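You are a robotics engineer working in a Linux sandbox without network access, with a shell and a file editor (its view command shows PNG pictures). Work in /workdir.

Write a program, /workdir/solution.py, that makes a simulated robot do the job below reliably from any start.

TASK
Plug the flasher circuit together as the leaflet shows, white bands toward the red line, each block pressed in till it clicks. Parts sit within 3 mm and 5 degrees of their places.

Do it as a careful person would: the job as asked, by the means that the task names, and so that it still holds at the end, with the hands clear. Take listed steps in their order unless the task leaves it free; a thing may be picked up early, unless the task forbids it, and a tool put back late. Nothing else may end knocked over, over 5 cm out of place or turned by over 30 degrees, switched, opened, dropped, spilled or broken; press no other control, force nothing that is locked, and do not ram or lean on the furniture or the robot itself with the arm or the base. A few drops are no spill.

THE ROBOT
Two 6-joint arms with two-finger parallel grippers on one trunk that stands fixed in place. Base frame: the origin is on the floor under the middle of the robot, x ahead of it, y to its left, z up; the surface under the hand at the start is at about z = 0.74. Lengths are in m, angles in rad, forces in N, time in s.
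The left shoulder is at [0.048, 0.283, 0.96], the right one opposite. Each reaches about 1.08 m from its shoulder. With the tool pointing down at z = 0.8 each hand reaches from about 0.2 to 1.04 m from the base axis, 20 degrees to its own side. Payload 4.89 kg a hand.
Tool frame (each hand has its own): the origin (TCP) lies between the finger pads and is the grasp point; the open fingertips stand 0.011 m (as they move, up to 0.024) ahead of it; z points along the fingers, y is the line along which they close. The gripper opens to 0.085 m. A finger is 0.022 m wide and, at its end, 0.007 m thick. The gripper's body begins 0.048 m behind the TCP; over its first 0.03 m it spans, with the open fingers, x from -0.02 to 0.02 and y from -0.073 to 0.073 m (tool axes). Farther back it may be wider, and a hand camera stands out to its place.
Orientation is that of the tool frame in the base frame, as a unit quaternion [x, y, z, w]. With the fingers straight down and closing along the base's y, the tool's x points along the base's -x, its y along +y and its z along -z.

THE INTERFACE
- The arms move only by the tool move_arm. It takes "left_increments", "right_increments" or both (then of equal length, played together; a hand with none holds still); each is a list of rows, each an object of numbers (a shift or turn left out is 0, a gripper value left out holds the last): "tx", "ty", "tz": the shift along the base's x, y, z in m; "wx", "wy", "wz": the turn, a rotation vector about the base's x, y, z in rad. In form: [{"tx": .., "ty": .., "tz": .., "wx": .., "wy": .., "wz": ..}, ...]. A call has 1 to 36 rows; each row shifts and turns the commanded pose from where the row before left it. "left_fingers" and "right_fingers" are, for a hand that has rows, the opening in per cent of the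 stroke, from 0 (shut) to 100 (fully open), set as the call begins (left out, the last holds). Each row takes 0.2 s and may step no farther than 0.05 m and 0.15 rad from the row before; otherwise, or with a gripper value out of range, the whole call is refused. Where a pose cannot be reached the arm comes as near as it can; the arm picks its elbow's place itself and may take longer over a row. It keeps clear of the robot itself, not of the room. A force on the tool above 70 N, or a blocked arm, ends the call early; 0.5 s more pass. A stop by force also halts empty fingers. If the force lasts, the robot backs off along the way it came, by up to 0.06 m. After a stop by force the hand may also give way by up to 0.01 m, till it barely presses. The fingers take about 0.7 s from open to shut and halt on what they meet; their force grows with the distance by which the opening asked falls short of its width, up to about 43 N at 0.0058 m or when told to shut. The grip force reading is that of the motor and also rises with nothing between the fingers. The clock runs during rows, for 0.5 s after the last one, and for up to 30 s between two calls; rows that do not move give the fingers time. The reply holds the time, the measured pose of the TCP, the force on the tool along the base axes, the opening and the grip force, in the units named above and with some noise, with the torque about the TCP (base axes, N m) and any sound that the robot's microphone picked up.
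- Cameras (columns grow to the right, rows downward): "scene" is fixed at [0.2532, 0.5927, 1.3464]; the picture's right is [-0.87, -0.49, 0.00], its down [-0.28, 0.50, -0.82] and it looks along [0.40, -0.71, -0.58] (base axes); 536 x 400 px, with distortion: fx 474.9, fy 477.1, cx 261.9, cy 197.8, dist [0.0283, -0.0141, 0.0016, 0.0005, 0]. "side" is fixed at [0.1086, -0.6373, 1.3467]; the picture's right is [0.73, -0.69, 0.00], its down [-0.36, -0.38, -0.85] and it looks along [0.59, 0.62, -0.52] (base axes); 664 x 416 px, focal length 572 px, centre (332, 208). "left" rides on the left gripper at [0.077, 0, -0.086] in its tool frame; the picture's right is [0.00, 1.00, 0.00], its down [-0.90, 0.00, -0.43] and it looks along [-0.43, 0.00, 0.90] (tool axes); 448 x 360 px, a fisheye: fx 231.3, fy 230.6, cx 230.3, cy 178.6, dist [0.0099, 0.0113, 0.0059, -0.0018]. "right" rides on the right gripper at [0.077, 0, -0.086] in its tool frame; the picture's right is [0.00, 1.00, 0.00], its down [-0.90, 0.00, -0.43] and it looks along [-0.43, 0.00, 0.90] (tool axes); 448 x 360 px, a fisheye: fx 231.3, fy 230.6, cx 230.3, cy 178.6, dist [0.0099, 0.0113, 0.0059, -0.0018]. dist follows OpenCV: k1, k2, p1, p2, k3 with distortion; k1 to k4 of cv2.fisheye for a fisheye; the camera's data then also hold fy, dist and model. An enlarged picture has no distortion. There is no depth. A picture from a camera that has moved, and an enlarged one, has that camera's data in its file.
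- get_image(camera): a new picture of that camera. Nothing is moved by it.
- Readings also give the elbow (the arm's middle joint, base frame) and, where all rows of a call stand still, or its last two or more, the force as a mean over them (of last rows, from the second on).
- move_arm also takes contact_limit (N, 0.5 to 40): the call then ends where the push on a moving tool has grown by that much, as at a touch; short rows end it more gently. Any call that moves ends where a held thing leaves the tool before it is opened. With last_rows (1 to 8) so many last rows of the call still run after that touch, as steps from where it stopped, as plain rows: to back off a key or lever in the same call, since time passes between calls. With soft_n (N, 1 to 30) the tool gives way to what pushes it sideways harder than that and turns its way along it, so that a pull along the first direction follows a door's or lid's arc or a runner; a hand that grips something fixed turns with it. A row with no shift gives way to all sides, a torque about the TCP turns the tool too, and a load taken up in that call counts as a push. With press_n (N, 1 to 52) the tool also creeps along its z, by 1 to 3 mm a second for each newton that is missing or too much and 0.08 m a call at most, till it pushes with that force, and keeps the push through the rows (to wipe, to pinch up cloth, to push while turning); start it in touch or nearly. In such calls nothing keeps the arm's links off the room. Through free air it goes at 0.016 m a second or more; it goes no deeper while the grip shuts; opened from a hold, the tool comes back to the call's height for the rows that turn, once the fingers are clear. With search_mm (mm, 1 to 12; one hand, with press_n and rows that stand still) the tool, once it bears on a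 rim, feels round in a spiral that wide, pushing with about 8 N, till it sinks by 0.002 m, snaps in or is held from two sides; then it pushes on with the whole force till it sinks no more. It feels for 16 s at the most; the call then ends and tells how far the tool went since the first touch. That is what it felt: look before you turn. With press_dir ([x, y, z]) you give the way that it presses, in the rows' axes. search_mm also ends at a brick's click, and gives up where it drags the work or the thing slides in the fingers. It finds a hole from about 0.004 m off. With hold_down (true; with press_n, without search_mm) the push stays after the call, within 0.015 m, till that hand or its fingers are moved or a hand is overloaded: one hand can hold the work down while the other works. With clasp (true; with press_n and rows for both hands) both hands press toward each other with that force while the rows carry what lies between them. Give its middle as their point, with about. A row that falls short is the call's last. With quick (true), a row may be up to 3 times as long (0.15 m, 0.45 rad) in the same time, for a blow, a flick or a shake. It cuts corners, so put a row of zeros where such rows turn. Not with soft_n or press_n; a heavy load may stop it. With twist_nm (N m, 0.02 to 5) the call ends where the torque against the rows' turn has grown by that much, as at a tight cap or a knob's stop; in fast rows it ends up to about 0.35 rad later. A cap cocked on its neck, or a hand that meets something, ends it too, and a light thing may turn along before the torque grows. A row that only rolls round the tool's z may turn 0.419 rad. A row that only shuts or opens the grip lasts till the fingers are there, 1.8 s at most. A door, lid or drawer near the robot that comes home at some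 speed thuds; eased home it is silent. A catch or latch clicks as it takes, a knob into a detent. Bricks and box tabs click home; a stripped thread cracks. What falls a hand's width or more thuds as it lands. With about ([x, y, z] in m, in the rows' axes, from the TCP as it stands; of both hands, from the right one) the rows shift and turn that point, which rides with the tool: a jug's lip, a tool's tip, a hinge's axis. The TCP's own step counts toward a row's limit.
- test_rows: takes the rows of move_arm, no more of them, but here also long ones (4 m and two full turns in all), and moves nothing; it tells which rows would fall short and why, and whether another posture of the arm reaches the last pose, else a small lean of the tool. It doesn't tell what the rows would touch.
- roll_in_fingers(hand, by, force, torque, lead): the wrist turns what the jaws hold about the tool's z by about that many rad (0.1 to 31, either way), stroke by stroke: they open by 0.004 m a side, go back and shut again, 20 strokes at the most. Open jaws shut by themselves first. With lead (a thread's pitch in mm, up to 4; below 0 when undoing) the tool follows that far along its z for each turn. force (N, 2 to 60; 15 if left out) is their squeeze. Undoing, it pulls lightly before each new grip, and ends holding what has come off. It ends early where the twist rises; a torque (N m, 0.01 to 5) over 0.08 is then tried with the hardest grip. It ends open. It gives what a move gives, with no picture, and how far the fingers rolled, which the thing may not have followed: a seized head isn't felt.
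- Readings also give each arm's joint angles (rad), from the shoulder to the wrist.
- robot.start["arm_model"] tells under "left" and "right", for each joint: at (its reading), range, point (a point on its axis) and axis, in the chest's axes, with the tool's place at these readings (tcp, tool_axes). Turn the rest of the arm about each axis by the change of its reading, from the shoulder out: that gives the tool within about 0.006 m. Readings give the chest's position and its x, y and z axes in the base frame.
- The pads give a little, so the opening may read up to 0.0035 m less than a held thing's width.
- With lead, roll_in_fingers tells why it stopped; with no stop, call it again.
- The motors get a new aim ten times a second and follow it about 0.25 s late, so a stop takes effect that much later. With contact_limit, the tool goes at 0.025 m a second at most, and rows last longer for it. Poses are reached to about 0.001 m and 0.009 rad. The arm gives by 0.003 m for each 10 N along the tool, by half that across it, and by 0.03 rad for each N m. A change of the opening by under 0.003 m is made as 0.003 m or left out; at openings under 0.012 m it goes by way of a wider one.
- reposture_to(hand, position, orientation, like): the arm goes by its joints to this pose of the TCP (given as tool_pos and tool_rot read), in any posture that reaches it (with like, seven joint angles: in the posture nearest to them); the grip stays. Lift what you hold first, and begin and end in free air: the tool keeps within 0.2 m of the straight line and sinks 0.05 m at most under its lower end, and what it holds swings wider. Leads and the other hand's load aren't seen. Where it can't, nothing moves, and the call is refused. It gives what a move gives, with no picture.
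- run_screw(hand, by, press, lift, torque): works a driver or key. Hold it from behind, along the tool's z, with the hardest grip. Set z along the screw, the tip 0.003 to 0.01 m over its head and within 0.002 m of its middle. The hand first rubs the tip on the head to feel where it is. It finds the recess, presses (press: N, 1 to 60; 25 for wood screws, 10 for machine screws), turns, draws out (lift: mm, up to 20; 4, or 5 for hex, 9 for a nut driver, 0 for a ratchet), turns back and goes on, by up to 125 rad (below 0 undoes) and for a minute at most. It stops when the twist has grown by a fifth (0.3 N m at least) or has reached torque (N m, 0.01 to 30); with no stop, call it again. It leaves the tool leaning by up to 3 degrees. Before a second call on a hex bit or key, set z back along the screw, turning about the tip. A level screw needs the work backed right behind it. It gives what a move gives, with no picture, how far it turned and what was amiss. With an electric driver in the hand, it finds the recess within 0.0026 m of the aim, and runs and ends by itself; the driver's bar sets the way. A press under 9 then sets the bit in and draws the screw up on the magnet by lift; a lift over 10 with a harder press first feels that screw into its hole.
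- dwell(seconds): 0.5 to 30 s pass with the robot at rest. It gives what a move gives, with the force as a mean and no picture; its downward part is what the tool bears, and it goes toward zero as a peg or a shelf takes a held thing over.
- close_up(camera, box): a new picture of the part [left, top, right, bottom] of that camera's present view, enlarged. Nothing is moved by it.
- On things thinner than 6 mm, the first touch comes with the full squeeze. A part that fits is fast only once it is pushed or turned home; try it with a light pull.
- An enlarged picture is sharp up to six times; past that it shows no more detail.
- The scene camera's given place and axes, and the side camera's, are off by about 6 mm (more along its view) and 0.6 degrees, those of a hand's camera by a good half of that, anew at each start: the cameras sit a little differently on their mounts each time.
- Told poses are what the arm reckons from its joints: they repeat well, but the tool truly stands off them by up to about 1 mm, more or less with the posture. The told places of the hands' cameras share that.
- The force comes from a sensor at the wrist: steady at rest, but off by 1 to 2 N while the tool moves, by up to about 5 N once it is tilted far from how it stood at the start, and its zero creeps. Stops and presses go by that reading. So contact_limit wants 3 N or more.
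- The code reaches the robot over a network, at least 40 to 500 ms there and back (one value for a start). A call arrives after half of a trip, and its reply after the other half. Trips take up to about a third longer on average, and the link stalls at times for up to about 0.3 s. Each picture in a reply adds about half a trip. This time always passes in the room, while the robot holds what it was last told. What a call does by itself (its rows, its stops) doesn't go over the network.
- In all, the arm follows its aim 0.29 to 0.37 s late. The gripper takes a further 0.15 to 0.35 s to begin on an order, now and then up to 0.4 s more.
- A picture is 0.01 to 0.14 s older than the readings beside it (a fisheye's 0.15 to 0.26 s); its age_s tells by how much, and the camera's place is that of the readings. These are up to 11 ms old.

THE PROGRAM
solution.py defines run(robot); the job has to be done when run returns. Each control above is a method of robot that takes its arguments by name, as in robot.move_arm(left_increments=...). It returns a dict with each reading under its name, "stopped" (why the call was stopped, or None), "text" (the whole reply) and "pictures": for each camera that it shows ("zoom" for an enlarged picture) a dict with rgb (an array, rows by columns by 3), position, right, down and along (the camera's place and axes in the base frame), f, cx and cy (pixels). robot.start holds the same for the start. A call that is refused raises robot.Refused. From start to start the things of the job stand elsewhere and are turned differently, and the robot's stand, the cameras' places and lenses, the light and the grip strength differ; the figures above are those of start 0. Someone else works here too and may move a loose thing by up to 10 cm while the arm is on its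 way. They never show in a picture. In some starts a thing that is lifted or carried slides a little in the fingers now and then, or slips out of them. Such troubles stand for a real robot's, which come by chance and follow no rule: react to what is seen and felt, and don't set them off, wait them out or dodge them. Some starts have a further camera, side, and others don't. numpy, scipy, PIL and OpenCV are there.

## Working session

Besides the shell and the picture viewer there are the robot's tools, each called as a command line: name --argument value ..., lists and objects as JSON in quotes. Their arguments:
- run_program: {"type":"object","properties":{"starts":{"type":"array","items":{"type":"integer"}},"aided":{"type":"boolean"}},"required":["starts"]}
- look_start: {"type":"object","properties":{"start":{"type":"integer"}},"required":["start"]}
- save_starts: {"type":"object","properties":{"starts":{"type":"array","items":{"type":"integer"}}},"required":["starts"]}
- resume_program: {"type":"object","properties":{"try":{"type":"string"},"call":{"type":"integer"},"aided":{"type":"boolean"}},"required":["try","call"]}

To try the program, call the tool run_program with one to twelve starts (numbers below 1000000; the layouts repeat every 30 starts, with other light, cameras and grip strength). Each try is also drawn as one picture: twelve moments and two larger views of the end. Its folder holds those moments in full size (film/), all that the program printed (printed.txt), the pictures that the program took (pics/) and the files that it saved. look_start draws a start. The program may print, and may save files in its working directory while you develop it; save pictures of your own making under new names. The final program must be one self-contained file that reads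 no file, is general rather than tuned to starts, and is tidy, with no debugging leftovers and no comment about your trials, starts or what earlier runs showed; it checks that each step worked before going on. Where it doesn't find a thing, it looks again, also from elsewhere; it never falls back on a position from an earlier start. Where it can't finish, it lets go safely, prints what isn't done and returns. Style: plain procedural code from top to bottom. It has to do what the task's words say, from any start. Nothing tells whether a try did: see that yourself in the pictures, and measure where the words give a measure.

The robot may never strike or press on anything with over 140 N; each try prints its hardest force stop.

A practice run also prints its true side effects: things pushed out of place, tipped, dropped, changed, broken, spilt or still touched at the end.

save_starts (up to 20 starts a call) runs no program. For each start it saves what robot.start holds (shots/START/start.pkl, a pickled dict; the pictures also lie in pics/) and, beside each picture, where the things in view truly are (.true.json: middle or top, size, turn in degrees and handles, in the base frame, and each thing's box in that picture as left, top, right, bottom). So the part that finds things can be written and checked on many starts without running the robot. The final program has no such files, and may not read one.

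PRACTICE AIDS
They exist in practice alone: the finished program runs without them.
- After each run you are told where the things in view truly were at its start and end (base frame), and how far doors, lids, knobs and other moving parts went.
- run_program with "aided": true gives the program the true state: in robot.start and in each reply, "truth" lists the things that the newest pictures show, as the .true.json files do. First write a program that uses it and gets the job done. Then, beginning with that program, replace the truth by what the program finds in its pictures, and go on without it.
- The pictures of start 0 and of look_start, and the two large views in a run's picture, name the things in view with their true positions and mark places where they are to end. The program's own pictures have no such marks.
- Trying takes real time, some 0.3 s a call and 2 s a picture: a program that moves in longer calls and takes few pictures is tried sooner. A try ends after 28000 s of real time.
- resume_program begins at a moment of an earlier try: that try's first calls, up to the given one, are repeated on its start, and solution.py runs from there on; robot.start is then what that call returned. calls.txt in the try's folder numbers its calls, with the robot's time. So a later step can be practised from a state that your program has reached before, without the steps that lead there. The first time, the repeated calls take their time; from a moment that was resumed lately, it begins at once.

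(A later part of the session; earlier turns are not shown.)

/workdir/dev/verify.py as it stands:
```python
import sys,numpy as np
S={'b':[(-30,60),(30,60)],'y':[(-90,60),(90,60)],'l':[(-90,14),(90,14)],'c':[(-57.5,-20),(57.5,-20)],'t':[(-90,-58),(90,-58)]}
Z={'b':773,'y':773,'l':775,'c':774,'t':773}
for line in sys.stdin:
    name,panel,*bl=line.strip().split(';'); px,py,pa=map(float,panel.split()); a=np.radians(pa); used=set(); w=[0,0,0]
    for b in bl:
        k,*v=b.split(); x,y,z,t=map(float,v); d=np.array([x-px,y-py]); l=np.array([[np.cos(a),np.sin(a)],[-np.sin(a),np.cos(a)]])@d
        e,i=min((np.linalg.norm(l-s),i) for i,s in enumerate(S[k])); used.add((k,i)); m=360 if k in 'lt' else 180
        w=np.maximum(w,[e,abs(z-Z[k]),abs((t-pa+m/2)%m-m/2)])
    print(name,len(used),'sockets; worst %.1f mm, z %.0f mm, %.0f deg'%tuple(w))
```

```bash
cd /workdir; python dev/verify.py <<'E'
129;681 -49 -89;b 740 -18 773 -89;c 660 9 774 91;l 693 41 775 -89;t 624 -140 773 -89;y 742 -138 773 91;y 739 42 773 -89;t 621 40 773 -89;l 696 -139 775 -89;c 662 -107 774 -89;b 741 -78 773 -89
130;616 110 -90;b 677 80 773 90;c 597 52 774 -89;l 631 20 775 -90;t 558 200 773 -89;y 677 20 773 90;y 676 200 773 -90;t 559 20 773 -90;l 630 200 775 -90;c 596 168 774 -90;b 676 140 773 -90
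131;606 18 6;b 570 74 773 6;c 550 -8 774 6;l 515 22 775 7;t 523 -50 773 6;y 510 68 773 6;y 689 87 773 -174;t 702 -30 773 7;l 694 42 775 6;c 666 4 774 -174;b 629 81 773 -173
132;666 60 -90;b 726 30 773 90;c 646 2 774 -89;l 680 -30 775 -90;t 608 -31 773 -89;y 726 -30 773 91;y 725 150 773 -90;t 607 149 773 -90;l 679 150 775 -90;c 645 118 774 -90;b 726 90 773 -90
133;616 60 -90;b 676 30 773 90;c 596 2 774 -90;l 630 -30 775 -90;t 558 -30 773 -89;y 676 -30 773 90;y 675 150 773 -90;t 557 150 773 -90;l 629 150 775 -90;c 595 118 774 -90;b 675 90 773 -90
134;766 60 -90;b 826 30 773 90;c 746 2 774 90;l 780 -30 775 -90;t 708 -30 773 -90;y 826 -30 773 90;y 827 150 773 -90;t 709 150 773 -91;l 781 150 775 -90;c 746 118 774 -90;b 826 90 773 -91
135;730 -81 -93;b 788 -114 773 87;c 707 -138 774 87;l 739 -172 775 -93;t 668 -168 773 -93;y 785 -174 773 87;y 794 6 773 -93;t 677 12 773 -93;l 749 8 775 -93;c 713 -22 774 -93;b 791 -54 773 -93
136;681 -40 -94;b 739 -75 773 86;c 657 -97 774 86;l 688 -131 775 -94;t 617 -126 773 -94;y 748 45 773 -94;y 734 -134 773 -94;t 630 54 773 -94;l 702 48 775 -94;c 666 19 774 -94;b 743 -15 773 -94
137;665 -39 -90;b 725 -69 773 90;c 645 -97 774 90;l 679 -129 775 -90;t 607 -129 773 -90;y 725 -129 773 91;y 725 51 773 -90;t 607 51 773 -89;l 679 51 775 -90;c 645 19 774 -90;b 725 -9 773 -90
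E
cmp solution.py runs/025_start137/solution.py && cmp solution.py runs/023_start108/solution.py && echo same; grep -c "left the fingers" runs/02[345]_*/printed.txt | grep -v ":0"; grep -n -i "start [0-9]\|trial\|debug\|earlier run" solution.py; wc -l solution.py
```

```text
129 10 sockets; worst 0.9 mm, z 0 mm, 0 deg
130 10 sockets; worst 1.1 mm, z 0 mm, 1 deg
131 10 sockets; worst 1.0 mm, z 0 mm, 1 deg
132 10 sockets; worst 1.4 mm, z 0 mm, 1 deg
133 10 sockets; worst 1.1 mm, z 0 mm, 1 deg
134 10 sockets; worst 1.0 mm, z 0 mm, 1 deg
135 10 sockets; worst 0.7 mm, z 0 mm, 0 deg
136 10 sockets; worst 1.1 mm, z 0 mm, 0 deg
137 10 sockets; worst 0.5 mm, z 0 mm, 1 deg
same
runs/023_start117/printed.txt:2
runs/023_start119/printed.txt:1
runs/024_start121/printed.txt:2
runs/024_start128/printed.txt:1
runs/025_start129/printed.txt:1
runs/025_start136/printed.txt:1
1670 solution.py
```

View /workdir/runs/025_start136/film.png

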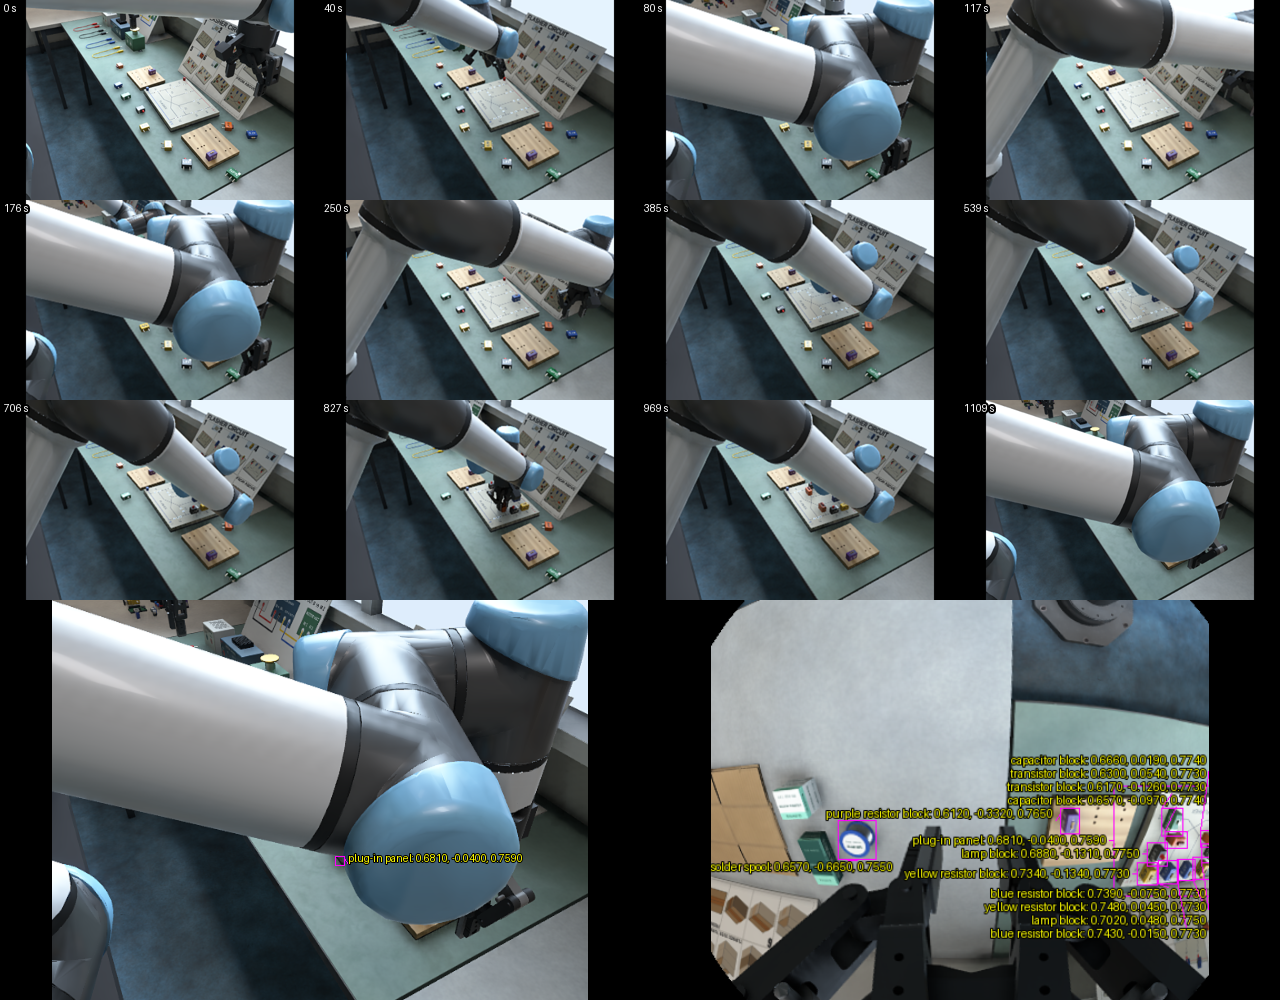

